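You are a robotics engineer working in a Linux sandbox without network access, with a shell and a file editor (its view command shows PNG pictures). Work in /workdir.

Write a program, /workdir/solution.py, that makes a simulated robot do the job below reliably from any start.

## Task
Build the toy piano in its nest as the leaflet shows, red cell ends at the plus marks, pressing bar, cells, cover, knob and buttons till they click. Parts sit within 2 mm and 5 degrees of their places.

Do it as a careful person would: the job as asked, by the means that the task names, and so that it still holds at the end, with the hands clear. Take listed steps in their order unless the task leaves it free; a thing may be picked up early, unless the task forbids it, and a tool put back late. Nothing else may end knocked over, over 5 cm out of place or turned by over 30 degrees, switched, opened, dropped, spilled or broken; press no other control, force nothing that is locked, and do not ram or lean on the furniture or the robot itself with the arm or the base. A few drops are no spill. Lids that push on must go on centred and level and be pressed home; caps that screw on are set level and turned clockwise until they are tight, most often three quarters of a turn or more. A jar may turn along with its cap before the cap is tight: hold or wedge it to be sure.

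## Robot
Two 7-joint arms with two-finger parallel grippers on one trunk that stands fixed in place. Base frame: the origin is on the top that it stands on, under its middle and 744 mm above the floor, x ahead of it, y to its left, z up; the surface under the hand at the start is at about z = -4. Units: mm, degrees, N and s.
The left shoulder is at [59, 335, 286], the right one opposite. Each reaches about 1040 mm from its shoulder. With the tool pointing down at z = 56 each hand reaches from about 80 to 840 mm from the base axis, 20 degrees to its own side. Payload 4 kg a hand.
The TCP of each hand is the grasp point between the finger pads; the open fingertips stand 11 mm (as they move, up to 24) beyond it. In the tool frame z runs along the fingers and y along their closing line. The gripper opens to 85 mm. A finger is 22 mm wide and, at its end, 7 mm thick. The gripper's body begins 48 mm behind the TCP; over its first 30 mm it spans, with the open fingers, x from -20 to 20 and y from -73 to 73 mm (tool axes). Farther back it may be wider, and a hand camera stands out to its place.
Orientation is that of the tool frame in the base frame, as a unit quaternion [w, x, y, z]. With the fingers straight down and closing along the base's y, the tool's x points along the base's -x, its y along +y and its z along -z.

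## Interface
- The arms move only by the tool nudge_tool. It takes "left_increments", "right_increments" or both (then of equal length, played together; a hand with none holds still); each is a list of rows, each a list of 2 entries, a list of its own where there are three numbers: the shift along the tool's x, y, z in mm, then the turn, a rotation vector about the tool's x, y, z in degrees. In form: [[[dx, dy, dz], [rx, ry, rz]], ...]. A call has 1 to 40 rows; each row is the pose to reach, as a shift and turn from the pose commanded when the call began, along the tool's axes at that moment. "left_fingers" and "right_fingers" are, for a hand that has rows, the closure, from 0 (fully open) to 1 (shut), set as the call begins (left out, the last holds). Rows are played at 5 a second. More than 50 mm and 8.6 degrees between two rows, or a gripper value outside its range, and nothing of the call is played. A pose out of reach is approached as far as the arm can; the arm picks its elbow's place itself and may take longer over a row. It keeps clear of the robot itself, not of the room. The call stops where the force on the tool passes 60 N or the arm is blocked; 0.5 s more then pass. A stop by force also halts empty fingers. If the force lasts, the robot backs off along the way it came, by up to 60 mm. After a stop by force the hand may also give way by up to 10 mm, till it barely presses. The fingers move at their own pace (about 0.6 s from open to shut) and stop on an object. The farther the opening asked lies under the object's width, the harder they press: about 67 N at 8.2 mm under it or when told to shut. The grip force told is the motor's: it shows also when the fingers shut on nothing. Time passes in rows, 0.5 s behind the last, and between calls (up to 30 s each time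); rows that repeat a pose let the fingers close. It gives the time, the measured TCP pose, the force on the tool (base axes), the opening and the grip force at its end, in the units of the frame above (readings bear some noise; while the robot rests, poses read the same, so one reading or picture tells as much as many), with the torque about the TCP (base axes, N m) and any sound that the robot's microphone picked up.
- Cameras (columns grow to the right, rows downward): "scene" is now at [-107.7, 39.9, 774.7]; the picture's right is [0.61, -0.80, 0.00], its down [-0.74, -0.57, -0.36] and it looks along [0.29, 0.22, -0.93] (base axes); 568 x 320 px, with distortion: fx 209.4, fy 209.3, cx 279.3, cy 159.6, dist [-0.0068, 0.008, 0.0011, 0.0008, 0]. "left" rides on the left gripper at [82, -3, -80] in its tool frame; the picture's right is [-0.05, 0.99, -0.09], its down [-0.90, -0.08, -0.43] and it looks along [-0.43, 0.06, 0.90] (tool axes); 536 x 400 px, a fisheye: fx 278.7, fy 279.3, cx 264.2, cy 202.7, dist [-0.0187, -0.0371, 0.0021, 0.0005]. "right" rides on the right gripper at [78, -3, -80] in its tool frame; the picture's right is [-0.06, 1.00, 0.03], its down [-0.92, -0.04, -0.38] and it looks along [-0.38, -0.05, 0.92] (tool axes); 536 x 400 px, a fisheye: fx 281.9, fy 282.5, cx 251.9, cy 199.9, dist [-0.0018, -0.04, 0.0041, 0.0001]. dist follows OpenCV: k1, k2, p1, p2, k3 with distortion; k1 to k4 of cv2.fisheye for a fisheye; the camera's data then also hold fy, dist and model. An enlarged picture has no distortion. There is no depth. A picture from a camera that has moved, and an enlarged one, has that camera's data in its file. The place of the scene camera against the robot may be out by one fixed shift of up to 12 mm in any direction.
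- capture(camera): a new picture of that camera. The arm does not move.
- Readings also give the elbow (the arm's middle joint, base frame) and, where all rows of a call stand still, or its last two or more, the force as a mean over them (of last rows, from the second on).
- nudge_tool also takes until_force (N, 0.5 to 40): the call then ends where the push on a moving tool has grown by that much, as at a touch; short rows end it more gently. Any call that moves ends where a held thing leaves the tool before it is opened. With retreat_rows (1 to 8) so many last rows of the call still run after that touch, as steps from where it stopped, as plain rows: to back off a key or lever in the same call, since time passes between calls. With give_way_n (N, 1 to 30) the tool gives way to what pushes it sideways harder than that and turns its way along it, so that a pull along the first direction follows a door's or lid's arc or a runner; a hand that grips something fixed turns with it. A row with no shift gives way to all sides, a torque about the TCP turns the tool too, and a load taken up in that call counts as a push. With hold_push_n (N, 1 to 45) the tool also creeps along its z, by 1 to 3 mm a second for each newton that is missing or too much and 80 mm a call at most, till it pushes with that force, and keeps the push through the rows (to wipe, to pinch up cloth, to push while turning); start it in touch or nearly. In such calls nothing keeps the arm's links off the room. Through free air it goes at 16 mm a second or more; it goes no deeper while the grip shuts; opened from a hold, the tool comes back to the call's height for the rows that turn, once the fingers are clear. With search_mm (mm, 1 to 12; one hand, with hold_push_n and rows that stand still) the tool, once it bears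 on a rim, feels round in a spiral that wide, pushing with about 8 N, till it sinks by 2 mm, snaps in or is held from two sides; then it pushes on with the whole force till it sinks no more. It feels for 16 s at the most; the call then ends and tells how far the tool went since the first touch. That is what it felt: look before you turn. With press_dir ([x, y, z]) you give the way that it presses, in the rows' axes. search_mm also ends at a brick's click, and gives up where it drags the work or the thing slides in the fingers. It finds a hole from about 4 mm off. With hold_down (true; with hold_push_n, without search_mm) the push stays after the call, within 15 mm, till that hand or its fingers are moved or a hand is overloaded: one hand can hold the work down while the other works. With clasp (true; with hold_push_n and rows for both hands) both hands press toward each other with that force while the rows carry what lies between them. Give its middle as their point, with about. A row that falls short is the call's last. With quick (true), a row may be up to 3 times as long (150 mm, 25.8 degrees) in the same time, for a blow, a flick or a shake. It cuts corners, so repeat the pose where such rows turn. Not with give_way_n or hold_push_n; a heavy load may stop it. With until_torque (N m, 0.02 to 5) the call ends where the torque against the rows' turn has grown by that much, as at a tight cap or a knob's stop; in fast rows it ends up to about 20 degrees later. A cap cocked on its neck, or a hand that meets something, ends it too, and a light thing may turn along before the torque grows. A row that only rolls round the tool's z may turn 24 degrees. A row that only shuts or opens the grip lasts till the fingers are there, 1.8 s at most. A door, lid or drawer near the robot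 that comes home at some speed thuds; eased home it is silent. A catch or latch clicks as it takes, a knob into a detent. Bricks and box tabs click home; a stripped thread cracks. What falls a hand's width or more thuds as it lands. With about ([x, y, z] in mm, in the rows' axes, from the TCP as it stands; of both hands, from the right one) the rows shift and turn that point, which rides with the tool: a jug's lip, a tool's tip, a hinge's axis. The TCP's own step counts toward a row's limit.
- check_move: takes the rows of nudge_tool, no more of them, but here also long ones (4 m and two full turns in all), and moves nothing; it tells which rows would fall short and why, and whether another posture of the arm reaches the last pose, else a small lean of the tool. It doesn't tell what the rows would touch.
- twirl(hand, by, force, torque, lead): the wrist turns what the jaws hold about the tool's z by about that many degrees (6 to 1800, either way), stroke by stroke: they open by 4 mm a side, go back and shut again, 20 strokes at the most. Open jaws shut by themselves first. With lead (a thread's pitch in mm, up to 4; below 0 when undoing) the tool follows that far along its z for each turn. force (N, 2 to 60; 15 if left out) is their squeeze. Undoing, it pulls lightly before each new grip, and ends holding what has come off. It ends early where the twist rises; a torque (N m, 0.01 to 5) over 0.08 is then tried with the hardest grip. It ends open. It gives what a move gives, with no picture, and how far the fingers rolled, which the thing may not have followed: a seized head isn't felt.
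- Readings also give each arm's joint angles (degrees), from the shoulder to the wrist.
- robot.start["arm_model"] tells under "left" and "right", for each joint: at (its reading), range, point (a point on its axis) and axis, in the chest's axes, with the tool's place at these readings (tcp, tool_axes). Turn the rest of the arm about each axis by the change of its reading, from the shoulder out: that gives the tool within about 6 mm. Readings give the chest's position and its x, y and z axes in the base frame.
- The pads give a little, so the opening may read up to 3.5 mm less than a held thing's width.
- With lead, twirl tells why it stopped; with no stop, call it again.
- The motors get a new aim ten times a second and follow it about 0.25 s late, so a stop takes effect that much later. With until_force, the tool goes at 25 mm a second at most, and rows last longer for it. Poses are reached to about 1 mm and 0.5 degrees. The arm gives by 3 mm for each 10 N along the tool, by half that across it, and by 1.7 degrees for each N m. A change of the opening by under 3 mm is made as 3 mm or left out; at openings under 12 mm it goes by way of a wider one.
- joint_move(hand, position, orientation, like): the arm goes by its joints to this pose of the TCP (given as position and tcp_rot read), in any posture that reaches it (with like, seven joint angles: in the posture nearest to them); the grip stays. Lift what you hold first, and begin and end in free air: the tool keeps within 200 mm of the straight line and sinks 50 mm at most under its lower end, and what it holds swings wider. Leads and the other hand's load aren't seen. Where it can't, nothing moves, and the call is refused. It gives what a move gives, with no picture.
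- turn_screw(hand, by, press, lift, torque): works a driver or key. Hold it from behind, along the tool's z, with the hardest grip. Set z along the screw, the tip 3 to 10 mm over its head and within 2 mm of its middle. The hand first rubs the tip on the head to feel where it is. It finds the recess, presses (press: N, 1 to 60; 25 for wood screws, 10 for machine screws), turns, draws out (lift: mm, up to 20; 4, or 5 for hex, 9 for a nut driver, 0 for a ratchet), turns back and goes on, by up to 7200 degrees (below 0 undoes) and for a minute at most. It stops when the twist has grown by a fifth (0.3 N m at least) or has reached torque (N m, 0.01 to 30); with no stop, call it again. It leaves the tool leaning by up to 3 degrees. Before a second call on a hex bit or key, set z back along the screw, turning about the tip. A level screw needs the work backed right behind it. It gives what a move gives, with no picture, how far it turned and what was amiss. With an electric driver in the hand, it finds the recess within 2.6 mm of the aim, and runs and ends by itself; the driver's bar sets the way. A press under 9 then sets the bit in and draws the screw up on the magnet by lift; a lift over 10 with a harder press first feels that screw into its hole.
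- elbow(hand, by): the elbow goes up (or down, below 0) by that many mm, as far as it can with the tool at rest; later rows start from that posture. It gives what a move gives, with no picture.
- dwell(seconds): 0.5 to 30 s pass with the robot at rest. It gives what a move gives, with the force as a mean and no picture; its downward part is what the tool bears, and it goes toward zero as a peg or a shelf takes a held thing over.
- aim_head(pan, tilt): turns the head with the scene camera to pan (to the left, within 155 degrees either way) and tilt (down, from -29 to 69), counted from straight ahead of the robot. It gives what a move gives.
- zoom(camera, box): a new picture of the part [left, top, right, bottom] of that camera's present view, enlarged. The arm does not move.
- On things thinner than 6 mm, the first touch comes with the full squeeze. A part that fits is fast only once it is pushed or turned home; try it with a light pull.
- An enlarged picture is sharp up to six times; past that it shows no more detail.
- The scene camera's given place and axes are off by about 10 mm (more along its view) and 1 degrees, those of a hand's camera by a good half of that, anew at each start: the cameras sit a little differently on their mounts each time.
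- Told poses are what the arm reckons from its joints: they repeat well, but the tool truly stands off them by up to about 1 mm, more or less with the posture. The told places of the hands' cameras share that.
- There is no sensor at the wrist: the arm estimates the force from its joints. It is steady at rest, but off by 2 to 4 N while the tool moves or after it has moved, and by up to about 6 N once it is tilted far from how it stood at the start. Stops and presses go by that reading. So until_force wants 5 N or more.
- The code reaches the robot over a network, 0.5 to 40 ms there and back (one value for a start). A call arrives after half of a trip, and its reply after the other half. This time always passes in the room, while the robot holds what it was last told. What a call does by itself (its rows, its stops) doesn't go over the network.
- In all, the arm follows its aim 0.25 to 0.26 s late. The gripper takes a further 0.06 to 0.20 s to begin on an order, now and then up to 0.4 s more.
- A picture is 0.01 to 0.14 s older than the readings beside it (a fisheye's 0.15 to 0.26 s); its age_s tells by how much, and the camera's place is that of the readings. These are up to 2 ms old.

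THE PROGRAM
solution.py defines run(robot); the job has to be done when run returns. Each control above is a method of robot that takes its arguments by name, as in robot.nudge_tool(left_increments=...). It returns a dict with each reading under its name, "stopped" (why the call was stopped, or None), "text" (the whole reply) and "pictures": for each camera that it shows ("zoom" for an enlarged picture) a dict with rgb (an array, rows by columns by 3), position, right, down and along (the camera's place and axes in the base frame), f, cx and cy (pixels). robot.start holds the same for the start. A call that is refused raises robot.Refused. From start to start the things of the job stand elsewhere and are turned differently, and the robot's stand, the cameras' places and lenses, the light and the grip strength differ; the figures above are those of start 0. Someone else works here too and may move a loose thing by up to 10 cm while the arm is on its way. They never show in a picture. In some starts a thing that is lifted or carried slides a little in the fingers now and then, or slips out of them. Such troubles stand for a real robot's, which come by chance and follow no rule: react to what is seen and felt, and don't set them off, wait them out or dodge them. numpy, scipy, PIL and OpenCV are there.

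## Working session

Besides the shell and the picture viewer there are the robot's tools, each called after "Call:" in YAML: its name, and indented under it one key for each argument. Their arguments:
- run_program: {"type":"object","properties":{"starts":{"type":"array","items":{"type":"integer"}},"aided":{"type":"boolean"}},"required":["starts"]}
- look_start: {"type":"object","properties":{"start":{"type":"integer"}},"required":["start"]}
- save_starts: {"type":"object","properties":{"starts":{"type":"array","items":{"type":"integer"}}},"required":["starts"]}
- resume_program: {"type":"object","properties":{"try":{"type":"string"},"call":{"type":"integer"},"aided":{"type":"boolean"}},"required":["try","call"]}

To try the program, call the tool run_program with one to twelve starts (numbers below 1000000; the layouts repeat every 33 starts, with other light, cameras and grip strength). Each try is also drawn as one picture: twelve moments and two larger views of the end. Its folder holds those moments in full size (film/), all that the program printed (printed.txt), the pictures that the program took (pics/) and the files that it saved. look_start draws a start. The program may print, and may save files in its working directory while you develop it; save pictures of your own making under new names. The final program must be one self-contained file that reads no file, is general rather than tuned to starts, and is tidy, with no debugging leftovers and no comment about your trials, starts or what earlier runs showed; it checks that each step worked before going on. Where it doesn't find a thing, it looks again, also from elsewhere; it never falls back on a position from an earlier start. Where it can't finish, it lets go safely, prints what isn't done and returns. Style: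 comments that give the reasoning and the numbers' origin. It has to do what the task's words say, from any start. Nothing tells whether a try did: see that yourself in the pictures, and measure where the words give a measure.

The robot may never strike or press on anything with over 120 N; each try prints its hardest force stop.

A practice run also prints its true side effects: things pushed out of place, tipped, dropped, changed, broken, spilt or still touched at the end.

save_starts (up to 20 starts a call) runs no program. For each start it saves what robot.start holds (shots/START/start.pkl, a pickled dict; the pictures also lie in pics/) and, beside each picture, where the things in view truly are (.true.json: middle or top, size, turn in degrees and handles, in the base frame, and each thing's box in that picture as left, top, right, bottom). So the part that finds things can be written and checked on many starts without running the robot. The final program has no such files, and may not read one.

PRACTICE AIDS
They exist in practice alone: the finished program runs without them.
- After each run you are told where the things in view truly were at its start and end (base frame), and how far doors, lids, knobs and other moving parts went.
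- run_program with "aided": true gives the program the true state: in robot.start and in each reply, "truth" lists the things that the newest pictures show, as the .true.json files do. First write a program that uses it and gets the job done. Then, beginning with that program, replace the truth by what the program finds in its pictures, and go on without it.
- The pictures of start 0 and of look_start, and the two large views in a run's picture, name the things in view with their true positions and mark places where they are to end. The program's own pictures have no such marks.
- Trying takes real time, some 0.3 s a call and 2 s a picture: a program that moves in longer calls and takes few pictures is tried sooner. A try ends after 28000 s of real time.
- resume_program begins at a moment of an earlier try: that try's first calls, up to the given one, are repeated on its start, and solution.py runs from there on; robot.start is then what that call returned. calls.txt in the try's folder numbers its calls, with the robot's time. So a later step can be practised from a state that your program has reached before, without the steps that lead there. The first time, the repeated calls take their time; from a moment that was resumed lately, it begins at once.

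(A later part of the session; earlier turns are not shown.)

```bash
cd /workdir && cat src/j_plan.py src/h_kit.py
```

```text
# ---------------------------------------------------------------------------
# Choosing the hand and the grasp.
# ---------------------------------------------------------------------------
TAKE_GAP, LEAVE_GAP = 8.0, 3.5      # how much wider than a part the fingers stand to take it and to let it go
MEET_GAP = 20.0                     # and to take it from the other hand
DETOUR = 45                         # the cost of setting a part down on the way and taking it anew


@cache
def grasp_pose(grip, scale, heading, tilt):
    """The TCP in the part's frame. The hand tilts about its closing line, so the pads stay flat on the part."""
    x, up = (a.ravel() for a in np.meshgrid(span(11, 0.25), np.arange(0, 30, 0.25)))
    pad = np.column_stack([x, 0 * x, fingertip(grip.width * scale) - up])
    rounded = np.hypot(np.maximum(np.abs(x) - 8, 0), np.maximum(3 - up, 0)) <= 3
    pad = apply(hand_pose(heading, tilt), pad[rounded])
    lift = grip.tips * scale - pad[:, 2].min()
    touch = pad[pad[:, 2] + lift < grip.top * scale].mean(0)
    return shift(*(np.array(grip.place) * scale - touch[:2]), lift) @ hand_pose(heading, tilt)


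def finger_points(opening):
    """Points all over the last 30 mm of both fingers: the pads, and the links behind them."""
    x, y, up = (a.ravel() for a in np.meshgrid(span(1, 0.25), span(1, 0.2), (0, 4, 7.5, 12.5, 18, 24, 30)))
    pads = np.column_stack([10 * x, np.copysign(opening / 2, y) + 6.6 * y, fingertip(opening) - up])
    links = pads * (0.8, 1, 1) + np.outer(y * np.interp(up, (7.5, 12.5), (4.7, 6.6)), Y)
    return np.vstack([pads, links[up > 7]])


def fingertip_marks(opening):
    """Two slabs just beyond the fingertips, to stand for whatever they have run into."""
    marks = Shape()
    for y in (-opening / 2 - 6.6, opening / 2):
        marks.box((-8, y, fingertip(opening) - 1), (8, y + 6.6, fingertip(opening) + 3), edges=False)
    return marks


def crowding(T, opening, obstacles):
    """How many of the fingers' points lie in or under these bodies."""
    points = apply(T, finger_points(opening))
    return sum(body.shape.hides(body.local(points), body.local(T[:3, 3] + 1e4 * Z), 0.2).sum() for body in obstacles)


def clutter(view, body, T, opening):
    """The length of the edges (mm) that the view shows beside the body, where the fingertips would come down."""
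    tip = fingertip(opening)
    prints = [apply(T, [(x, g * (opening / 2 + y), tip - z) for x in (-11.5, 11.5) for y in (-3, 7.5) for z in (0, 6)])
              for g in (-1, 1)]
    px = view.f / view.project(body.middle)[1]
    own = view.silhouette([body.world(corners) for corners in body.shape.solids()])
    own = cv2.dilate(own, np.ones((int(3 * px) | 1,) * 2))
    return np.count_nonzero(view.steps & (view.silhouette(prints) > own)) / px


@dataclass(frozen=True)
class Manner:
    """How a part sits in a hand."""
    arm: Arm
    grip: object        # a Grip or a Pinch
    heading: int
    tilt: int


def holds(arms, kind, body, spare, hindrance):
    """The ways to hold the body, as {manner: (cost, grasp)}, each at its best turn within the part's symmetry.

    A cost of 10 is about as bad as a tilt of 20 degrees. hindrance(T, opening) gives the cost of what is in the way.
    """
    found = {}
    for grip, back, tilt in itertools.product(kind.grips, (0, 180), (0, 10, -10, 20, -20, 30, 40, 50)):
        if back and kind.repeat < 360:
            continue
        opening = grip.width * body.scale + spare
        for yaw in range(0, 360, kind.repeat):
            grasp = turn(Z * yaw) @ grasp_pose(grip, body.scale, grip.heading + back, tilt)
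            T = body.pose @ grasp
            strains = {arm: arm.strain(opening, T, shift(Z * 70) @ T) for arm in arms}
            if min(strains.values()) < np.inf:
                # Tilted backward, the camera comes low and sees the part at a glancing angle.
                cost = grip.cost + max(tilt ** 2 / 40, -1.5 * tilt) + hindrance(T, opening)
                for arm, strain in strains.items():
                    manner = Manner(arm, grip, grip.heading + back, tilt)
                    if cost + strain < found.get(manner, [np.inf])[0]:
                        found[manner] = (cost + strain, grasp)
    return found


@dataclass
class Carry:
    """One hand takes a part with one grasp and sets it down with another that the part's symmetry makes alike."""
    cost: float
    manner: Manner
    take: np.ndarray
    leave: np.ndarray


def best_carry(start, end, failures):
    """The cheapest manner that both sets of holds share; one that has failed costs more each time."""
    carries = [Carry(start[manner][0] + end[manner][0] + 25 * failures.count(manner), manner,
                     start[manner][1], end[manner][1]) for manner in start if manner in end]
    return min(carries, key=lambda carry: carry.cost, default=Carry(np.inf, None, None, None))


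def pinch_poses(pinch, body, tilts):
    """Costs, sides, tilts and poses of the TCP for that pinch. Friction holds a part that sits 16 degrees askew."""
    frame = body.pose_at(pinch.place[0])
    line = frame[:3, :3] @ pinch.line
    heading, slope = np.degrees([np.arctan2(line[1], line[0]), np.arcsin(np.clip(line[2], -1, 1))])
    for side, tilt, askew in itertools.product((90, -90), tilts, (0, 8, 16)):
        lean = slope - np.copysign(askew, slope)
        # Leaning farther, the knuckles would come down to the height of the base's pins.
        if askew <= abs(slope) and abs(lean) < 36:
            yield (lean ** 2 / 30 + tilt ** 2 / 60 + 1.3 * askew + abs(pinch.place[0]) / 2, side, tilt,
                   shift(apply(frame, np.array(pinch.place) * body.scale)) @ turn(unit(np.cross(line, Z)) * lean)
                   @ hand_pose(heading + side, tilt) @ shift(Z * (pinch.reach - fingertip(pinch.width))))


def stands_up(grasp):
    """Whether the hand can set the part upright on the table with this grasp."""
    return grasp[2, 2] < -0.6 and abs(grasp[2, 1]) < 0.45


def best_pinch(arms, part, obstacles):
    """How to pick up a part that lies anyhow."""
    carries = [Carry(np.inf, None, None, None)]
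    for pinch in part.kind.pinches:
        width = pinch.width * part.body.scale
        for cost, side, tilt, T in pinch_poses(pinch, part.body, (0, 20, 45)):
            grasp = inv(part.body.pose_at(pinch.place[0])) @ T
            # The fingers need room both open and shut, but may stop a little short.
            cost += (12 * np.sqrt(sum(crowding(raised(T, 2), width + spare, obstacles) for spare in (0, TAKE_GAP)))
                     + DETOUR * (not stands_up(grasp)))
            for arm in arms:
                manner = Manner(arm, pinch, side, tilt)
                failed = sum(other.grip == pinch for other in part.failures) + part.failures.count(manner)
                carries.append(Carry(cost + arm.strain(width + TAKE_GAP, T, raised(T, 70)) + 15 * failed,
                                     manner, grasp, grasp))
    return min(carries, key=lambda carry: carry.cost)


def meeting(giver, kind):
    """Where the hands can meet in the air so that the other one takes the load from its top side.

    Gives the giver's pose, the taker's pinch and its grasp, or None.
    """
    taker, load = giver.other, giver.load
    own, grasps = giver.balls(np.eye(4)), []
    for pinch in kind.pinches:
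        for cost, _, _, grasp in pinch_poses(pinch, Body(kind.laid, np.eye(4), load.scale), (0, 20)):
            balls = taker.balls(load.pose @ grasp, pinch.width + MEET_GAP)
            room = np.min(np.linalg.norm(own[:, None, :3] - balls[:, :3], axis=2) - own[:, 3:] - balls[:, 3])
            if room > 5:
                grasps.append((cost + 3 * max(0, 15 - room) + gap(load.pose @ grasp, np.eye(4))[0] / 2, pinch, grasp))
    options = [(np.inf, None)]
    for (cost, pinch, grasp), x, lean, spin in itertools.product(
            sorted(grasps, key=lambda option: option[0])[:6], (320, 400, 480), (45, 70, 90), range(0, 360, 30)):
        T = shift(x, 0, giver.room.table + 200) @ turn(X * -giver.sign * lean) @ hand_pose(spin, 0)
        U = T @ load.pose @ grasp
        # Each hand comes from its own side. The limp strip must not stand on end.
        if U[1, 2] * giver.sign > 0.4 and U[2, 2] < 0.3:
            cost += sum(arm.strain(WIDE, V, V @ shift(Z * -90)) for arm, V in ((giver, T), (taker, U)))
            options.append((cost + 100 * kind.long * abs((T @ load.pose)[2, 0]), (T, pinch, grasp)))
    return min(options, key=lambda option: option[0])[1]


# ---------------------------------------------------------------------------
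# The parts: how each kind is held, and where each one belongs.
# ---------------------------------------------------------------------------
HUES = dict(red=3, orange=26, yellow=50, green=129, teal=179, blue=224, purple=268, pink=332)
ROUND = 15      # a round part counts as looking the same after every turn of so many degrees


@dataclass(frozen=True)
class Grip:
    """Where the pads take an upright part. Lengths are in the part's own frame, at scale 1."""
    width: float            # between the pads
    tips: float             # the height down to which the fingertips reach
    top: float              # the part's height there
    place: tuple = (0, 0)
    heading: int = 0        # the way that the held faces run
    cost: float = 0.0
    slack: float = 1.6      # how far short of that the fingertips may stop

    @property
    def depth(self):
        return self.top - self.tips

    def shifted(self, *offsets):
        """This grip, and the same at these offsets along x, for where something is in the way."""
        return [replace(self, place=(x, self.place[1]), cost=20 * (abs(x) > abs(offsets[0]))) for x in offsets]


@dataclass(frozen=True)
class Pinch:
    """Where the pads may take a part that lies anyhow, from any side that is square to their closing line."""
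    place: tuple
    line: tuple
    width: float
    reach: float            # how far beyond that place the fingertips go
    depth: float = 10.0
    slack: float = 3.0


@dataclass(eq=False)
class Kind:
    name: str
    shape: Shape
    repeat: int             # the turn after which it looks the same
    grips: list
    pinches: list
    entry: float            # how far above its seat it meets the pins or rims that guide it
    rest: float = 3.0       # about how high above the table its origin waits
    squeeze: float = 9.0    # how far under its width the fingers are told to close
    drop: float = 0.0       # how far above its seat it is let go, where the fingers have no room lower down
    droop: float = 0.0      # how far its ends hang down in the hand, as they swing
    clicks: bool = False

    @property
    def size(self):
        return self.shape.size

    @property
    def long(self):
        return self.repeat == 180

    @property
    def laid(self):
        """Its shape on a flat surface; the strip's own is that in which it sags between the rails of its rack."""
        return strip_shape() if self is STRIP else self.shape

    def misfit(self, body, seat):
        """How far the body is off that seat, in mm or degrees, leaving out turns that do not show."""
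        off, half = inv(seat.pose) @ body.pose, self.repeat / 2
        spin = 0 if self.repeat == ROUND else abs((yaw_of(off) + half) % self.repeat - half)
        return max(np.linalg.norm(off[:3, 3]), tilt_of(off) - 1, spin - 1)


def along(*sections):
    """Pinches every 14 mm along a long part, from (height of the middle, line, width, reach)."""
    return [Pinch((x, 0, z), tuple(line), width, reach) for x in span(42, 14) for z, line, width, reach in sections]


def all_round(diameter, height, reach):
    return ([Pinch((0, 0, height / 2), tuple(turn(Z * yaw)[:3, 0]), diameter, reach) for yaw in range(0, 180, ROUND)]
            + [Pinch((0, 0, height / 2), tuple(Z), height, 0)])


# The board and the rubber strip are held by their edges, so gently, and deep, since the pads ride up
# over less than 2 mm; the board between two of the base's fins. A key's body has neighbours 2 mm
# away, but the stems are 20 mm apart. The rings around the speaker and the buttons are 6 mm high.
BOARD = Kind("contact board", board_shape(), 180, Grip(22, -2.3, 1.6).shifted(14, -14, 42, -42),
             along((0.8, Y, 22, 3), (0.8, Z, 1.6, -3)), 10.6, rest=13.6, squeeze=3.5, drop=7.5)
STRIP = Kind("dome strip", strip_shape(8), 180, [Grip(16, -2.3, 2.8, slack=3.5)],
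             along((1.4, Y, 16, 3), (4.4, Z, 8.8, 2)), 9, rest=7, squeeze=3.5, drop=3.5, droop=45)
KEY = Kind("key", key_shape(), 360, [Grip(8.1, 5, 13.75, (0, -22), 90), Grip(25.8, 4, 14, (0, -72), 90, 30)],
           [Pinch((0, y, 7), tuple(line), width, reach) for y, line, width, reach in (
               (-22, X, 8.1, 2), (-22, Z, 13.75, 3), (-55, X, 25.8, 2), (-55, Z, 14, -3), (-75, X, 25.8, 2))], 14, rest=2)
BAR = Kind("key bar", bar_shape(), 180, Grip(14, 1.5, 8).shifted(0, 42, -42),
           along((4, Y, 14, 3), (4, Z, 8, 1)), 7.5, rest=13.6, clicks=True)
SPEAKER = Kind("speaker", speaker_shape(), ROUND, [Grip(39.6, 6, 12)], all_round(39.6, 12, 0), 6, squeeze=5, drop=3)
CELL = Kind("cell", cell_shape(), 360, Grip(14.3, -3.5, 3.5).shifted(0, 20, -20) + [Grip(50.4, -3.5, 3.5, (0, 0), 90, 20)],
            [Pinch((x, 0, 0), tuple(turn(X * roll)[:3, 1]), 14.3, 3.5) for x in span(20, 10) for roll in (0, 25, -25)]
            + [Pinch((0, 0, 0), tuple(X), 50.4, 3)], 12.3, rest=12, clicks=True)
COVER = Kind("cover", cover_shape(), 360, Grip(8.6, 7.5, 24, (0, 9.3)).shifted(0, 25, -25),
             [Pinch((0, 9.3, 14), tuple(Y), 8.6, 5)], 8, rest=22.7, clicks=True)
BUTTON = Kind("button", cap_shape(8.95, 12.85, 6.8, 15.7), ROUND, [Grip(17.9, 7, 12.85)],
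              all_round(17.9, 14, -0.5), 6, rest=4, clicks=True)
KNOB = Kind("knob", cap_shape(12.45, 13.4, 11.1, 15.2), ROUND, [Grip(24.9, 5, 13.4)],
            all_round(24.9, 14, 0), 9, rest=4, clicks=True)


@dataclass(eq=False)
class Part:
    name: str
    kind: Kind
    seat: np.ndarray        # its pose on the base
    colour: str = None
    hue: float = None       # the middle of the hues in which it is sought
    body: Body = None       # where it was last known to be
    home: np.ndarray = None     # where it was first found
    located: bool = False   # whether it should still be there
    astray: bool = False    # whether it has fallen, and may lie on any face
    seated: bool = False
    failures: list = field(default_factory=list)    # the manners of holding it that did not work out
    bumps: list = field(default_factory=list)       # where the fingers met something beside it

    @property
    def looks(self):
        """The same for parts that can stand in for each other."""
        return self.kind.name, self.colour


def parts_list(hues, redness):
    """The parts in the leaflet's order, with the colours read from it and the cells turned to the plus marks."""
    def coloured(kind, seats, seen, names):
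        _, order = linear_sum_assignment(wrap(np.subtract.outer(seen, [HUES[name] for name in names])) ** 2)
        return [Part(f"{names[i]} {kind.name}", kind, seat, names[i], HUES[names[i]]) for i, seat in zip(order, seats)]

    names = list(HUES)
    return [Part(BOARD.name, BOARD, shift(0, -72, 2.05)),
            Part(STRIP.name, STRIP, shift(0, -72, 3.65)),
            *coloured(KEY, [shift(x, 0, 12.8) for x in KEY_X], hues[:8], names),
            Part(BAR.name, BAR, shift(0, 0, 25.6)),
            Part(SPEAKER.name, SPEAKER, shift(-96, 39, 0)),
            *[Part(f"cell {i + 1}", CELL, flat(x, 41, 10.9, 0 if redness[i] > 0 else 180)) for i, x in enumerate(CELL_X)],
            Part(COVER.name, COVER, shift(0, 19, 38.7)),
            *coloured(KNOB, [shift(94, 27, 38.7)], hues[11:], names),
            *coloured(BUTTON, [shift(x, -14, 38.7) for x in SOCKET_X], hues[8:11], names)]
```

```bash
cd /workdir && cat src/f_arm.py
```

```text
# ---------------------------------------------------------------------------
# The arms: what they reach, what they must keep clear of, and how they move and look.
# ---------------------------------------------------------------------------
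WIDE = 85.2                     # the opening read with the fingers fully open
DOWN = np.diag([1.0, -1, -1, 1])


class Setback(Exception):
    """A step did not work out; the text says what was seen or felt."""


class Lost(Exception):
    """A step cannot be done at all."""


def hand_pose(heading, tilt):
    """The tool with its camera toward the heading and the fingers leaning that way by tilt."""
    return turn(Z * heading) @ turn(Y * -tilt) @ DOWN


def raised(T, height):
    """The tool moved up by that much, in the plane of its pads."""
    return shift(unit(Z - T[:3, 1] * T[2, 1]) * height) @ T


def zyz(R):
    return np.degrees([np.arctan2(R[1, 2], R[0, 2]), np.arccos(np.clip(R[2, 2], -1, 1)),
                       np.arctan2(R[2, 1], -R[2, 0])])


def straight(A, B, step):
    """Poses from A (left out) to B, at most step mm and a sixth of that in degrees apart."""
    distance, angle = gap(A, B)
    count = int(max(distance, angle * 6) / step) + 1
    return [blend(A, B, (i + 1) / count) for i in range(count)]


class Rig:
    """The robot with its newest readings."""

    def __init__(self, robot):
        self.robot = robot
        self.readings = dict(robot.start)
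        self.clicked = False

    def call(self, name, **arguments):
        try:
            reply = getattr(self.robot, name)(**arguments)
        except self.robot.Refused as refusal:
            raise Setback(f"{name} was refused: {refusal}") from None
        self.readings.update(reply)
        self.clicked |= any(sound in str(reply.get("heard")) for sound in ("snap", "click"))
        return reply


@dataclass
class Room:
    """The table's height, the middle of the leaflet's foot, and the robot's own columns (x, y, radius)."""
    table: float
    leaflet: np.ndarray
    columns: list
    tallest: float = 50.0       # the cover with its handle, while it lies on the table

    def clearance(self, balls):
        """The least gap between these balls (x, y, z, radius) and what stands up from the table."""
        x, y, z = apply(inv(self.leaflet), balls[:, :3]).T
        # The sheet is 420 mm wide, stands 265 high and leans back by 30 degrees against the wall;
        # another kit's leaflet stands in line with it on the right.
        beside = np.minimum(np.abs(x) - 212, 520 - x)
        gaps = [np.maximum.reduce([beside, z - 275, 0.5 * z - 0.866 * y]), 170 - y]
        gaps += [np.hypot(balls[:, 0] - a, balls[:, 1] - b) - r for a, b, r in self.columns]
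        return float(np.min(np.array(gaps) - balls[:, 3]))


class Arm:
    def __init__(self, rig, side):
        self.rig, self.side = rig, side
        self.sign = 1 if side == "left" else -1
        model = rig.readings["arm_model"][side]
        points = np.vstack([model["point"], model["tcp"]]) + rig.readings["chest position"]
        self.shoulder = np.append(points[0, :2], points[1, 2])
        self.upper, self.fore, self.hand = np.linalg.norm(points[3::2] - points[1:-1:2], axis=1)
        self.lens = rig.readings["pictures"][side]
        self.told_mount = inv(self.pose) @ camera_pose(self.lens)
        self.correction = np.eye(4)     # from the camera's told pose to its true one
        self.load = None                # the held part, in the tool frame
        self.droop = 0.0                # how far its ends hang down
        self.aim, self.aim_readings = self.pose, 1      # the pose commanded, and how many readings tell it
        self.room = self.other = None
        self.parked = False

    def read(self, name):
        return np.array(self.rig.readings[f"{self.side}_{name}"], float)

    @property
    def pose(self):
        T = shift(self.read("position"))
        T[:3, :3] = Rotation.from_quat(np.roll(self.read("tcp_rot"), -1)).as_matrix()
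        return T

    @property
    def opening(self):
        return float(np.clip(self.read("opening"), 0, WIDE))

    @property
    def holding(self):
        """Empty fingers bear no force, unless they have shut on each other."""
        return self.read("grip_force") > 1 and self.opening > 0.6

    @property
    def mount(self):
        return self.told_mount @ self.correction

    # Reach ---------------------------------------------------------------
    def wrist(self, T):
        return T[:3, 3] - self.hand * T[:3, 2] - self.shoulder

    def bend(self, T):
        squares = np.sum(self.wrist(T) ** 2) - self.upper ** 2 - self.fore ** 2
        return np.degrees(np.arccos(np.clip(squares / (2 * self.upper * self.fore), -1, 1)))

    def joints_for(self, T, swivel):
        """Shoulder and wrist are ball joints, so the elbow's swivel from straight up fixes all seven angles."""
        line, bend = unit(self.wrist(T)), self.bend(T)
        out = turn(line * swivel)[:3, :3] @ unit(Z - line * line[2])
        upper = unit(line * (self.upper + self.fore * np.cos(np.radians(bend)))
                     + out * self.fore * np.sin(np.radians(bend)))
        hinge = np.cross(out, line)
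        frame = np.column_stack([np.cross(hinge, upper), hinge, upper])
        first = zyz(frame)
        if abs(first[2]) > 90:
            first = first * (1, -1, 1) + (180, 0, 180)
        last = zyz((frame @ turn(Y * bend)[:3, :3]).T @ T[:3, :3]) + (0, 0, 180)
        return wrap(np.r_[first * (-self.sign, 1, self.sign), bend, last * (self.sign, 1, self.sign)])

    def posture(self, T):
        """Joint angles a few degrees inside their ranges, and how strained they are; None if out of reach."""
        bend = self.bend(T)
        if 20 < bend < 142.5:
            for swivel in (0, 10, -10, 20, -20, 32, -32):
                q = self.joints_for(T, swivel)
                if abs(q[4]) < 125 and 15 < q[5] < 112 and abs(q[6]) < 168:
                    return q, abs(swivel) + max(0, bend - 137) * 3 + max(0, 38 - bend)
        return None

    def strain(self, opening, T, *others):
        """The cost of working at T, infinite unless it and the other poses can be reached."""
        posture = self.posture(T)
        room = self.room.clearance(self.balls(T, opening))
        if posture is None or room < -4 or any(self.posture(U) is None for U in others):
            return np.inf
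        return posture[1] + max(0, abs(posture[0][6]) - 150) + max(0, 15 - room) + 3 * self.parked

    def balls(self, T, opening=None, load=None):
        """Balls (x, y, z, radius) that fill the fingers, palm, camera and wrist, and mark a load's corners."""
        opening = self.opening if opening is None else opening
        tip = fingertip(opening)
        rows = [(0, g * y, z, r) for g in (-1, 1) for y, z, r in (
            (opening / 2 + 3, tip - 12, 12), (opening / 2 + 20, tip - 62, 22), (43 + opening / 10, -68, 22))]
        rows += [(0, 0, z, 48) for z in (-100, -170, -240, -310)] + [(80, 0, -90, 30)]
        if load is not None:
            rows += [(*p, 0) for p in load.world(load.shape.corners())]
        rows = np.array(rows, float)
        rows[:, :3] = apply(T, rows[:, :3])
        return rows

    # Paths ---------------------------------------------------------------
    def chart(self, T, roll):
        """A pose as the wrist's bearing and radius, the height, the tool's lean, and its spin.

        Straight lines in these values stay within reach and wind the last joint (now at roll) the right way.
        """
        wrist = self.wrist(T)
        bearing = np.degrees(np.arctan2(wrist[1], wrist[0]))
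        local = turn(Z * -bearing) @ T
        lean = unit(np.cross(-Z, local[:3, 2])) * (180 - tilt_of(local))
        near = -self.sign * roll
        spin = near + wrap(yaw_of(turn(-lean) @ local) - near)
        return np.array([bearing, np.hypot(*wrist[:2]), T[2, 3], lean[0], lean[1], spin])

    def charted(self, values):
        bearing, radius, height, lean_x, lean_y, spin = values
        swing = turn(Z * bearing)
        T = swing @ turn((lean_x, lean_y, 0)) @ hand_pose(spin, 0)
        T[:3, 3] = self.shoulder + swing[:3, 0] * radius + self.hand * T[:3, 2]
        T[2, 3] = height
        return T

    def sweep(self, a, b):
        coarse = [self.charted(a + (b - a) * t) for t in np.linspace(0, 1, 7)]
        # A row may be 50 mm and 8.6 degrees long. A part is carried at half that speed.
        step = 44 if self.load is None else 22
        count = int(6 * max(max(d / step, angle / 7.8) for d, angle in map(gap, coarse, coarse[1:]))) + 1
        return [self.charted(a + (b - a) * (i + 1) / count) for i in range(count)]

    def aloft(self, T):
        """The pose, raised if need be till hand and load pass over all that lies on the table."""
        balls = self.balls(T, load=self.load)
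        lowest = np.min(balls[:, 2] - balls[:, 3]) - (self.droop if self.load else 0)
        return shift(Z * max(0, self.room.table + self.room.tallest + 14 - lowest)) @ T

    def route(self, A, B, roll):
        """The sweep from A to B, with a step aside at either end where it would graze something."""
        def room_for(poses):
            if not all(15 < self.bend(T) < 144.5 for T in poses):
                return -1e3
            return self.room.clearance(np.vstack([self.balls(T, load=self.load) for T in poses]))

        def asides(T):
            forward, outward = -self.room.leaflet[:3, 1], unit((T[:3, 3] - self.shoulder) * (1, 1, 0))
            inward = outward * (290 - np.hypot(*self.wrist(T)[:2]))
            return [0 * Z, forward * 60, outward * 70, X * 80, forward * 130, outward * 150, forward * 60 + Z * 150, inward]

        wanted = min(12, room_for([A]) - 1, room_for([B]) - 1)
        tried = []
        for a, b in sorted(itertools.product(asides(A), asides(B)), key=lambda ab: np.linalg.norm(ab, axis=1).sum()):
            first, last = shift(a) @ A, shift(b) @ B
            poses = (straight(A, first, 35) + self.sweep(self.chart(first, self.read("joint angles")[6]),
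                                                         self.chart(last, roll)) + straight(last, B, 35))
            tried.append((room_for(poses), poses))
            if tried[-1][0] >= wanted:
                break
        room, poses = max(tried, key=lambda pair: pair[0])
        if room < min(wanted, -5):
            raise Setback(f"the {self.side} hand has no free way")
        return poses

    # Moves ---------------------------------------------------------------
    def play(self, poses, opening=None, **options):
        """Plays these poses as rows.

        Rows count from the pose commanded, which is not told. The joints stick and slip around it
        by up to 0.6 mm at the tool, so it is taken as the mean of the readings since the last long move.
        """
        back = inv(self.aim)
        options[f"{self.side}_increments"] = [[(back @ T)[:3, 3].tolist(), rotvec(back @ T).tolist()] for T in poses]
        if opening is not None:
            options[f"{self.side}_fingers"] = float(np.clip(1 - opening / WIDE, 0, 1))
        reply = self.rig.call("nudge_tool", **options)
        distance, angle = gap(self.aim, poses[-1])
        kept = distance < 100 and angle < 10 and self.near(poses[-1], 2) and not reply["stopped"]
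        self.aim_readings = min(self.aim_readings + 1, 8) if kept else 1
        self.aim = blend(poses[-1], self.pose, 1 / self.aim_readings)
        if self.load is not None and not self.holding:
            raise Setback("it slipped out of the fingers")
        return reply

    def grip(self, opening):
        self.play([self.aim] * 3, opening)

    def close_on(self, width, squeeze):
        self.grip(max(0.0, width - squeeze) if width > 12 else 0.0)
        # The pads give, so the opening reads up to 3.5 mm low.
        if not (self.read("grip_force") > 5 and max(width - 4.5, 0.6) < self.opening < width + 3):
            raise Setback(f"the fingers closed to {self.opening:.1f} mm with {self.read('grip_force'):.0f} N "
                          f"on a part {width:.1f} mm wide")

    def move(self, T, step=25, opening=None, **options):
        """A straight move. The repeated rows let the arm come to rest before a picture, which is 0.26 s old."""
        return self.play(straight(self.aim, T, step) + [T] * 2, opening, **options)

    def feel(self, T, step=5):
        """A slow move that ends at a touch; gives how far short it ended."""
        self.move(T, step, until_force=8)
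        return gap(self.pose, T)[0]

    def press(self, force, **options):
        """Pushes straight down with that force."""
        return self.play([self.aim] * 6, hold_push_n=force, press_dir=(-self.aim[2, :3]).tolist(), **options)

    def ease(self):
        """Takes most of a push off, but not all, so as not to pull; the arm gives by 0.3 mm a newton."""
        for _ in range(3):
            if self.read("ft_force")[2] > 14:
                self.move(shift(Z * 0.3 * (self.read("ft_force")[2] - 6)) @ self.aim)

    def release(self, spare):
        """Opens by that much, and draws the fingers up along their pads. Openings under 12 mm would overshoot."""
        self.load = None
        self.ease()
        self.grip(max(self.opening + spare, 12.5))
        self.play(straight(self.aim, raised(self.aim, 25), 8))

    def travel(self, T, opening=None):
        """Goes to that pose, or as near above it as is clear of things, with the other arm out of the way."""
        self.other.park()
        self.parked = False
        self.fly(T, opening)

    def fly(self, T, opening=None):
        here, A, B = self.aim, self.aloft(self.aim), self.aloft(T)
        if self.posture(B) is None:
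            raise Setback(f"out of the {self.side} hand's reach")
        joints = self.posture(B)[0]
        poses = straight(here, A, 25 if self.load is None else 12) + self.route(A, B, joints[6]) + [B] * 3
        # At 22 rows a call, its whole turn stays under 180 degrees.
        for part in np.array_split(np.array(poses), (len(poses) + 21) // 22):
            reply = self.play(list(part), opening)
            if reply["stopped"] or not self.near(part[-1]):
                break
        # The arm lets its elbow drift, and may wind its shoulder up to the stops that way.
        wound = np.abs(self.read("joint angles")[[0, 2, 4]]) > (155, 125, 150)
        if not self.near(B) or wound.any():
            if np.linalg.norm(self.read("ft_force")) > 20:
                raise Setback(f"the {self.side} hand met something on its way")
            self.change_posture(B)

    def near(self, T, within=5):
        distance, angle = gap(self.pose, T)
        return distance < within and angle < 0.4 * within

    def change_posture(self, T):
        """Goes by the joints where rows fall short; from higher up, since the tool may then sink by 50 mm."""
        high = shift(Z * 60) @ T
        joints = (self.posture(high) or self.posture(T))[0]
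        self.move(shift(Z * 60) @ self.aloft(self.pose))
        quaternion = np.roll(Rotation.from_matrix(T[:3, :3]).as_quat(), 1)
        self.rig.call("joint_move", hand=self.side, position=high[:3, 3].tolist(),
                      orientation=quaternion.tolist(), like=joints.tolist())
        self.aim = self.pose
        self.move(T)
        if not self.near(T):
            raise Setback(f"the {self.side} hand fell short")

    def park(self):
        """Folds the arm away to its own side, above the height of the leaflets."""
        if not self.parked:
            spin = self.chart(self.pose, self.read("joint angles")[6])[5]
            self.fly(self.charted([self.sign * 70, 320, 310, 0, 0, np.clip(spin, -140, 140)]))
            self.parked = True

    # Pictures ------------------------------------------------------------
    def outlooks(self, point, distance, slant=12):
        """Poses within reach from which the camera sees that point, at a slant toward the fingers (which are at 40)."""
        ahead = np.array([-np.sin(np.radians(slant)), 0, np.cos(np.radians(slant))])
        found = []
        for heading, tilt in itertools.product(range(0, 360, 20), (0, 15, 30, 45)):
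            T = shift(point) @ hand_pose(heading, tilt) @ shift(-self.mount[:3, 3] - ahead * distance)
            posture = self.posture(T)
            if posture and posture[1] < 12 and self.room.clearance(self.balls(T, WIDE)) > 25:
                found.append(T)
        return found

    def effort(self, T):
        """About how many rows the way there takes."""
        now = self.chart(self.pose, self.read("joint angles")[6])
        then = self.chart(T, self.joints_for(T, 0)[6])
        distance, angle = gap(self.pose, T)
        return max(distance / 44, angle / 7.8, abs(then[5] - now[5]) / 10) + 20 * self.parked

    def look(self, points):
        """An enlarged picture that holds these points, as far as the camera sees them."""
        lens = self.lens
        q = apply(inv(self.pose @ self.mount), points)
        # The fisheye's frame ends at slopes of about 1.2 sideways and 0.85 up and down.
        limit = np.array([1.1, 0.85])
        slopes = np.clip(q[:, :2] / np.maximum(q[:, 2:], 1), -limit, limit)
        # Enlarged pictures are square, and gain nothing past six times.
        half = np.clip(np.ptp(slopes, axis=0).max() / 2, 0.17, 0.8)
        middle = np.clip((slopes.min(0) + slopes.max(0)) / 2, half - limit, limit - half)
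        corners = middle + half * np.array([(-1, -1), (-1, 1), (1, -1), (1, 1)])
        angle = np.arctan(np.linalg.norm(corners, axis=1, keepdims=True))
        radius = angle * np.polyval(np.append(lens["dist"][::-1], 1), angle ** 2) * lens["f"]
        uv = np.clip(unit(corners) * radius + (lens["cx"], lens["cy"]), 0, lens["rgb"].shape[1::-1])
        box = [int(v) for v in np.sort(uv, axis=0)[1:3].ravel()]
        picture = self.rig.call("zoom", camera=self.side, box=box)["pictures"]["zoom"]
        told = camera_pose(picture)
        return View(picture, told @ self.correction, [Body(gripper_shape(self.opening), told @ inv(self.told_mount))])

    def look_over(self, body):
        """Pictures of all of the body; of a long one, in two halves to get more detail."""
        corners = body.shape.corners()
        size, middle = np.ptp(corners, axis=0), corners.mean(0)
        corners = corners + 8 * np.sign(corners - middle)
        if size.max() < 80:
            return [self.look(body.world(corners))]
        along = size == size.max()
        return [self.look(body.world(np.where(along, half(corners, middle), corners))) for half in (np.minimum, np.maximum)]


def around(point, reach):
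    return np.asarray(point, float) + reach * np.array([X, -X, Y, -Y])
```

```bash
cd /workdir && cat src/i_find.py && cat dev/ed.py && cat dev/lg.sh dev/s.sh
```

```text
# ---------------------------------------------------------------------------
# Spotting the parts in a picture of the table.
# ---------------------------------------------------------------------------
def colouring(kind, hue):
    """The kind's colours (a hue, "dark", "grey" or "light"), each with the solids that have it."""
    solids = kind.shape.solids()
    if kind is CELL:
        red, black = Shape(), Shape()
        red.drum((7.9, 0, 0), 7.13, 16.1, axis=0)
        black.drum((-25.2, 0, 0), 7.13, 33.1, axis=0)
        return [(HUES["red"], red.solids()), ("dark", black.solids())]
    if kind is SPEAKER:
        # Its glossy top shows anything from black to light grey.
        return [("grey", solids)]
    return [({BOARD: 140, STRIP: "dark", BAR: "dark", COVER: "light"}.get(kind, hue), solids)]


def outlines(view, kind, hue, table, scale, middle, reach):
    """Places within reach of the middle where that kind's silhouette fits the colours of the view."""
    level = table + kind.rest
    size = np.ptp(kind.shape.corners(), axis=0)
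    if kind is SPEAKER:
        rings = Plan(view, level + size[2], middle, reach + size[0], 1).rings(size[0] / 2 * scale, 6)
        return [Body(kind.shape, shift(*place, level), scale, score ** 2) for place, score in rings]
    plan = Plan(view, level + 4, middle, reach + size.max() / 2, 2 if size.max() > 80 else 1.2)
    colours = colouring(kind, hue)
    extent = np.array(plan.valid.shape[::-1]) * plan.cell
    regions = [(plan.origin + extent / 2, extent.max() / 2, 8)]
    if not isinstance(colours[0][0], str):
        # Only around patches of its colour, unless one is so large (the base, the nest) that it may be joined to that.
        patches = (plan.lay(view.tint(colours[0][0])) > 0.5) & plan.valid
        _, _, stats, middles = cv2.connectedComponentsWithStats(patches.astype(np.uint8))
        share = stats[1:, cv2.CC_STAT_AREA] * plan.cell ** 2 / (size[0] * size[1])
        regions = [(*regions[0][:2], 3)] * int(kind is KEY and any(share > 1.5)) + [
            (plan.origin + place * plan.cell, min(0.7 * size.max(), 75), 1) for place in middles[1:][(share > 0.15) & (share < 3)]]
    if not regions:
        return []
    layers = [(plan.sources(view.darkness() * (1 if colour == "dark" else -1), 0.06) if isinstance(colour, str)
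               else plan.sources(view.tint(colour), 0.08), solids) for colour, solids in colours]
    # From one turn to the next, the far end moves by about 4 mm.
    yaws = [0] if kind.repeat == ROUND else np.arange(0, 180 if kind is COVER else kind.repeat, 500 / size.max())
    found = [body for place, leeway, count in regions
             for body in match_outline(plan, layers, Body(kind.shape, shift(*place, level), scale), leeway, yaws, count)]
    return found + [replace(body, pose=body.pose @ flat(0, 2, 0, 180)) for body in found if kind is COVER]


def purity(view, kind, hue, body):
    """From 0 to 1, how far the body's silhouette has the kind's colours and a band around it has not."""
    px = view.f / view.project(body.middle)[1]
    result = 1.0
    for colour, solids in colouring(kind, hue):
        mask = view.silhouette([body.world(corners) for corners in solids])
        depth, distance = (cv2.distanceTransform(m, cv2.DIST_L2, 3) / px for m in (mask, 1 - mask))
        inside, band = (depth > 2) & view.open, (distance > 2.5) & (distance < 5) & view.open
        if inside.sum() < 8 or band.sum() < 8:
            return 0.0
        if colour == "grey":
            result *= np.mean(view.chroma()[inside] < 0.5)
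        elif isinstance(colour, str):
            shade = view.darkness() * (1 if colour == "dark" else -1)
            coloured = view.chroma() > 0.5
            unlike = (shade < np.percentile(shade[inside], 30) - 0.1) | coloured
            # Rubber or a glossy cell may be of much the same grey as the table.
            result *= max(unlike[band].mean(), 0.6 * (colour == "dark")) * (1 - coloured[inside].mean())
        else:
            tint = view.tint(colour)
            result *= tint[inside].mean() * max(0.0, 1 - 2 * tint[band].mean())
    return float(result)


def hue_of(view, body, part):
    """The mean hue of those of a key's pixels that have about the part's."""
    if part.kind is KEY:
        weights = view.silhouette([body.world(corners) for corners in body.shape.solids()]) * view.tint(part.hue)
        return part.hue + np.sum(weights * wrap(view.hsv[..., 0] - part.hue)) / (weights.sum() + 1)
    return None


def freedom(kind, across, up, angle):
    """Doubts for a fit, without the turn that a round part does not show."""
    return across, across, up, angle * (kind is not CELL), angle, angle * (kind.repeat != ROUND), 0


def best_fit(kind, body, views, doubt, others=(), **options):
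    """Like fit; for the limp strip, with the bend that suits it best."""
    if kind is not STRIP:
        return fit(body, views, doubt, others, **options)
    fits = {}
    for curls in (range(-30, 16, 5), None):
        best = max(fits, key=lambda curl: fits[curl].score, default=0)
        for curl in curls or (best - 2, best - 1, best + 1, best + 2):
            fits[curl] = fit(replace(body, shape=strip_shape(curl)), views, doubt, others, **options)
    return max(fits.values(), key=lambda found: found.score)


def pinned_down(kind, body, view):
    """The body fitted to one view, from a place good to 3 mm across the line of sight.

    Its height stays, and its scale takes up the error in that.
    """
    swing = 0 if kind.repeat == ROUND else min(np.degrees(6 / kind.size), 9)
    lean = min(600 / kind.size, 10)
    doubt, widths = (5, 5, 0, lean * (kind is not CELL), lean, swing, 0.03), (1.2, 0.8, 0.5, 0.3, 0.2)
    found = [fit(centred(body), [view], doubt, widths=widths,
                 search=(span(3, 1), span(3, 1), 0, 0, 0, np.unique(swing * span(1, 0.25)), 0))]
    if kind.long:
        slid = fit(replace(found[0], shape=body.shape.crosswise(0.85)), [view], (30, 0, 0, 0, 0, 0, 0.03), widths=(0.8, 0.5),
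                   search=(span(35, 0.5), 0, 0, 0, 0, 0, span(0.03, 0.005)))
        found = [fit(centred(rough), [view], doubt, widths=widths[1:])
                 for rough in (replace(slid, shape=body.shape), between_ends(body, view))]
    found = [replace(body, score=body.score * marks_found(kind, body, [view], (0.5, 0.5, 0, 0, 0, 0, 0))) for body in found]
    return max(found, key=lambda body: body.score)


def between_ends(body, view):
    """The long body with each end sought by itself: the shadow beside it can mislead by its whole width."""
    edges, half = visible_edges(body, view), body.shape.rows[:, 0].max()
    x = edges.points[:, 0] / half
    slopes = np.stack([view.project(body.world(edges.points + axis))[0] - edges.uv for axis in (X, Y)], axis=-1)
    grid = np.dstack(np.meshgrid(span(36, 0.75), span(21, 0.75)))
    ends = []
    for chosen in (x < -0.85, x > 0.85):
        end = replace(edges, uv=edges.uv[chosen], normal=edges.normal[chosen], mm_per_px=edges.mm_per_px[chosen])
        scores = closeness(end, slopes[chosen] @ grid.reshape(-1, 2).T, 0.8).sum(0).reshape(grid.shape[:2])
        ends.append([grid[row, column] for (column, row), _ in peaks_of(np.float32(scores), 25, 4)])
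    pairs = np.array([(a, b) for a, b in itertools.product(*ends)])
    moves = pairs.mean(1).T + x[:, None, None] * (pairs[:, 1] - pairs[:, 0]).T / 2
    scores = (1 + 3 * (np.abs(x) > 0.85)) @ closeness(edges, slopes @ moves, 0.8) * (np.ptp(pairs[..., 0], axis=1) < 0.08 * half)
    a, b = (body.world((side * half + dx, dy, 0)) for side, (dx, dy) in zip((-1, 1), pairs[np.argmax(scores)]))
    return replace(body, pose=flat(*(a + b) / 2, np.degrees(np.arctan2(*(b - a)[1::-1]))), scale=np.linalg.norm(b - a) / 2 / half)


def marks_found(kind, body, views, doubt, others=()):
    """Any long shadow has two straight sides; the ends, holes, pads and domes of both halves tell a long part."""
    result = 1.0
    if kind.long:
        marks = body.shape.crosswise(0.05)
        for half in (marks.only(marks.rows[:, 0] < 0), marks.only(marks.rows[:, 0] > 0)):
            shown = max(np.mean(view.sees(body.world(half.rows[:, :3]))) for view in views)
            found = fit(replace(body, shape=half), views, doubt, others, widths=(doubt[0], 0.4, 0.2))
            result *= shown * found.score + (1 - shown) * 0.55
    return result


def spot(view, part, table, scale, middle, reach, hints=()):
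    """The things in the view that look like that part; true ones score 0.4 or more."""
    found, kind = [], part.kind
    for rough in outlines(view, kind, part.hue, table + 12 * part.astray, scale, middle, reach) + list(hints):
        if rough.score > 0.25 and view.sees(rough.middle[None])[0]:
            body = pinned_down(kind, rough, view)
            if part.astray and body.score < 0.55:
                # A part that has fallen may lie on any face, so its colour and rough outline have to do.
                body = replace(rough, score=0.45 + 0.2 * body.score)
            likeness = min(rough.score / 0.65, 1) * purity(view, kind, part.hue, body)
            score = body.score * likeness ** (0.5 if kind.long or part.astray else 1)
            if score > 0.2:
                found.append(replace(body, score=score, scale=scale, hue=hue_of(view, body, part)))
    return found


def attitudes(kind):
    """Turns from standing upright to the ways in which a fallen part may lie."""
    if kind.repeat == ROUND:
        return [np.eye(4), DOWN] + [turn(Z * yaw) @ turn(X * tilt) for yaw in range(0, 360, 30) for tilt in (40, 90, 140)]
    # A cell looks the same all round, and the bar the same from below.
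    rolls = {CELL: [0], COVER: [0], BAR: range(-60, 120, 30)}.get(kind, range(0, 360, 30))
    return [turn((Y if kind is KEY else X) * roll) for roll in rolls]


def fallen(views, part, guess, piano):
    """The part, lying anyhow within some 40 mm of the guess, from views from several sides."""
    kind = part.kind
    level = guess.pose[2, 3] - kind.rest
    roughs = [(rough.score * (0.1 + purity(view, kind, part.hue, rough)), rough, view) for view in views
              for rough in outlines(view, kind, part.hue, level, guess.scale, guess.middle, 30) if apart(rough, guess) < 70]
    roughs = sorted(roughs, key=lambda rough: -rough[0])[:4] + [(0, guess, views[0])]
    swing = min(1000 / kind.size, 15)
    spread = np.array([4 + 10 * kind.long, 4, 10, 10, 15 if kind is KEY else swing, swing / 2])
    found = []
    for (_, rough, view), attitude in itertools.product(roughs, attitudes(kind)):
        middle = centred(rough).pivot
        pose = rough.pose @ middle @ attitude @ inv(middle)
        # The least sure direction is the line of sight.
        axes = shift(rough.middle) @ toward(view.eye - rough.middle) @ turn(Z * yaw_of(rough.pose))
        found.append(shaken(replace(rough, pose=pose, pivot=inv(pose) @ axes,
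                                    shape=strip_shape() if kind is STRIP else kind.shape), views, spread))

    def merit(body):
        """A wrong face may match as well as the right one, but with fewer edges."""
        colour = np.mean([purity(view, kind, part.hue, body) for view in views])
        return (body.score - 0.45) * np.sqrt(body.count) * min(colour + 0.05, 0.4)

    found.sort(key=lambda body: -body.score)
    for keep, refit in ((36, fit), (6, partial(best_fit, kind))):
        found = [refit(centred(body), views, freedom(kind, 2, 2, 8), [piano]) for body in found[:keep]]
        found.sort(key=merit, reverse=True)
    body = found[0]
    if kind is CELL:
        body.pose = body.pose @ turn(X * -np.degrees(np.arctan2(body.pose[2, 1], body.pose[2, 2])))
    colour = max(purity(view, kind, part.hue, body) for view in views)
    marks = marks_found(kind, body, views, (1.5, 1.5, 3, 5, 3, 1, 0), [piano])
    # A pose that is mostly hidden has few edges to miss.
    shown = body.count / sum(len(visible_edges(body, view).index) + 1 for view in views)
    return replace(body, score=body.score * marks * min(colour / 0.3, 1) * min(shown / 0.5, 1), hue=hue_of(views[0], body, part))


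def sub(p,*pairs):
    p='/workdir/'+(p if '/' in p else 'src/'+p); s=open(p).read()
    for a,b in zip(pairs[::2],pairs[1::2]):
        if '.....' in a:
            x,y=a.split('.....'); assert s.count(x)==1,(p,x,s.count(x)); i=s.index(x); j=s.index(y,i+len(x)) if y else len(s); s=s[:i]+b+s[j:]
        else:
            assert s.count(a)==1,(p,a,s.count(a)); s=s.replace(a,b)
    open(p,'w').write(s)
#!/bin/sh
# lg.sh start t0 t1 [grep pattern]
case $1 in *_*) f=/workdir/runs/$1/dev.txt;; *) f=$(ls -d /workdir/runs/*_start$1 | tail -1)/dev.txt;; esac
awk -v a=$2 -v b=$3 '$1>=a && $1<=b' $f | grep -E "${4:-.}" | sed -E 's/ q \[[^]]*\]//; s/nudge //; s/<install[<a-z_]*//; s/play<//; s/ +/ /g; s/\[ /[/g; s/, /,/g' | cut -c1-${W:-190} | head -${N:-50}
#!/bin/sh
# summary of the newest runs: s.sh NNN [pattern]
for d in /workdir/runs/$1_*; do echo "== $d $(grep END $d/dev.txt)"; grep -E "${2:-SETBACK|Error|Lost}" $d/dev.txt | sed -E 's/ +/ /g' | cut -c1-${W:-130} | head -${N:-12}; done
```

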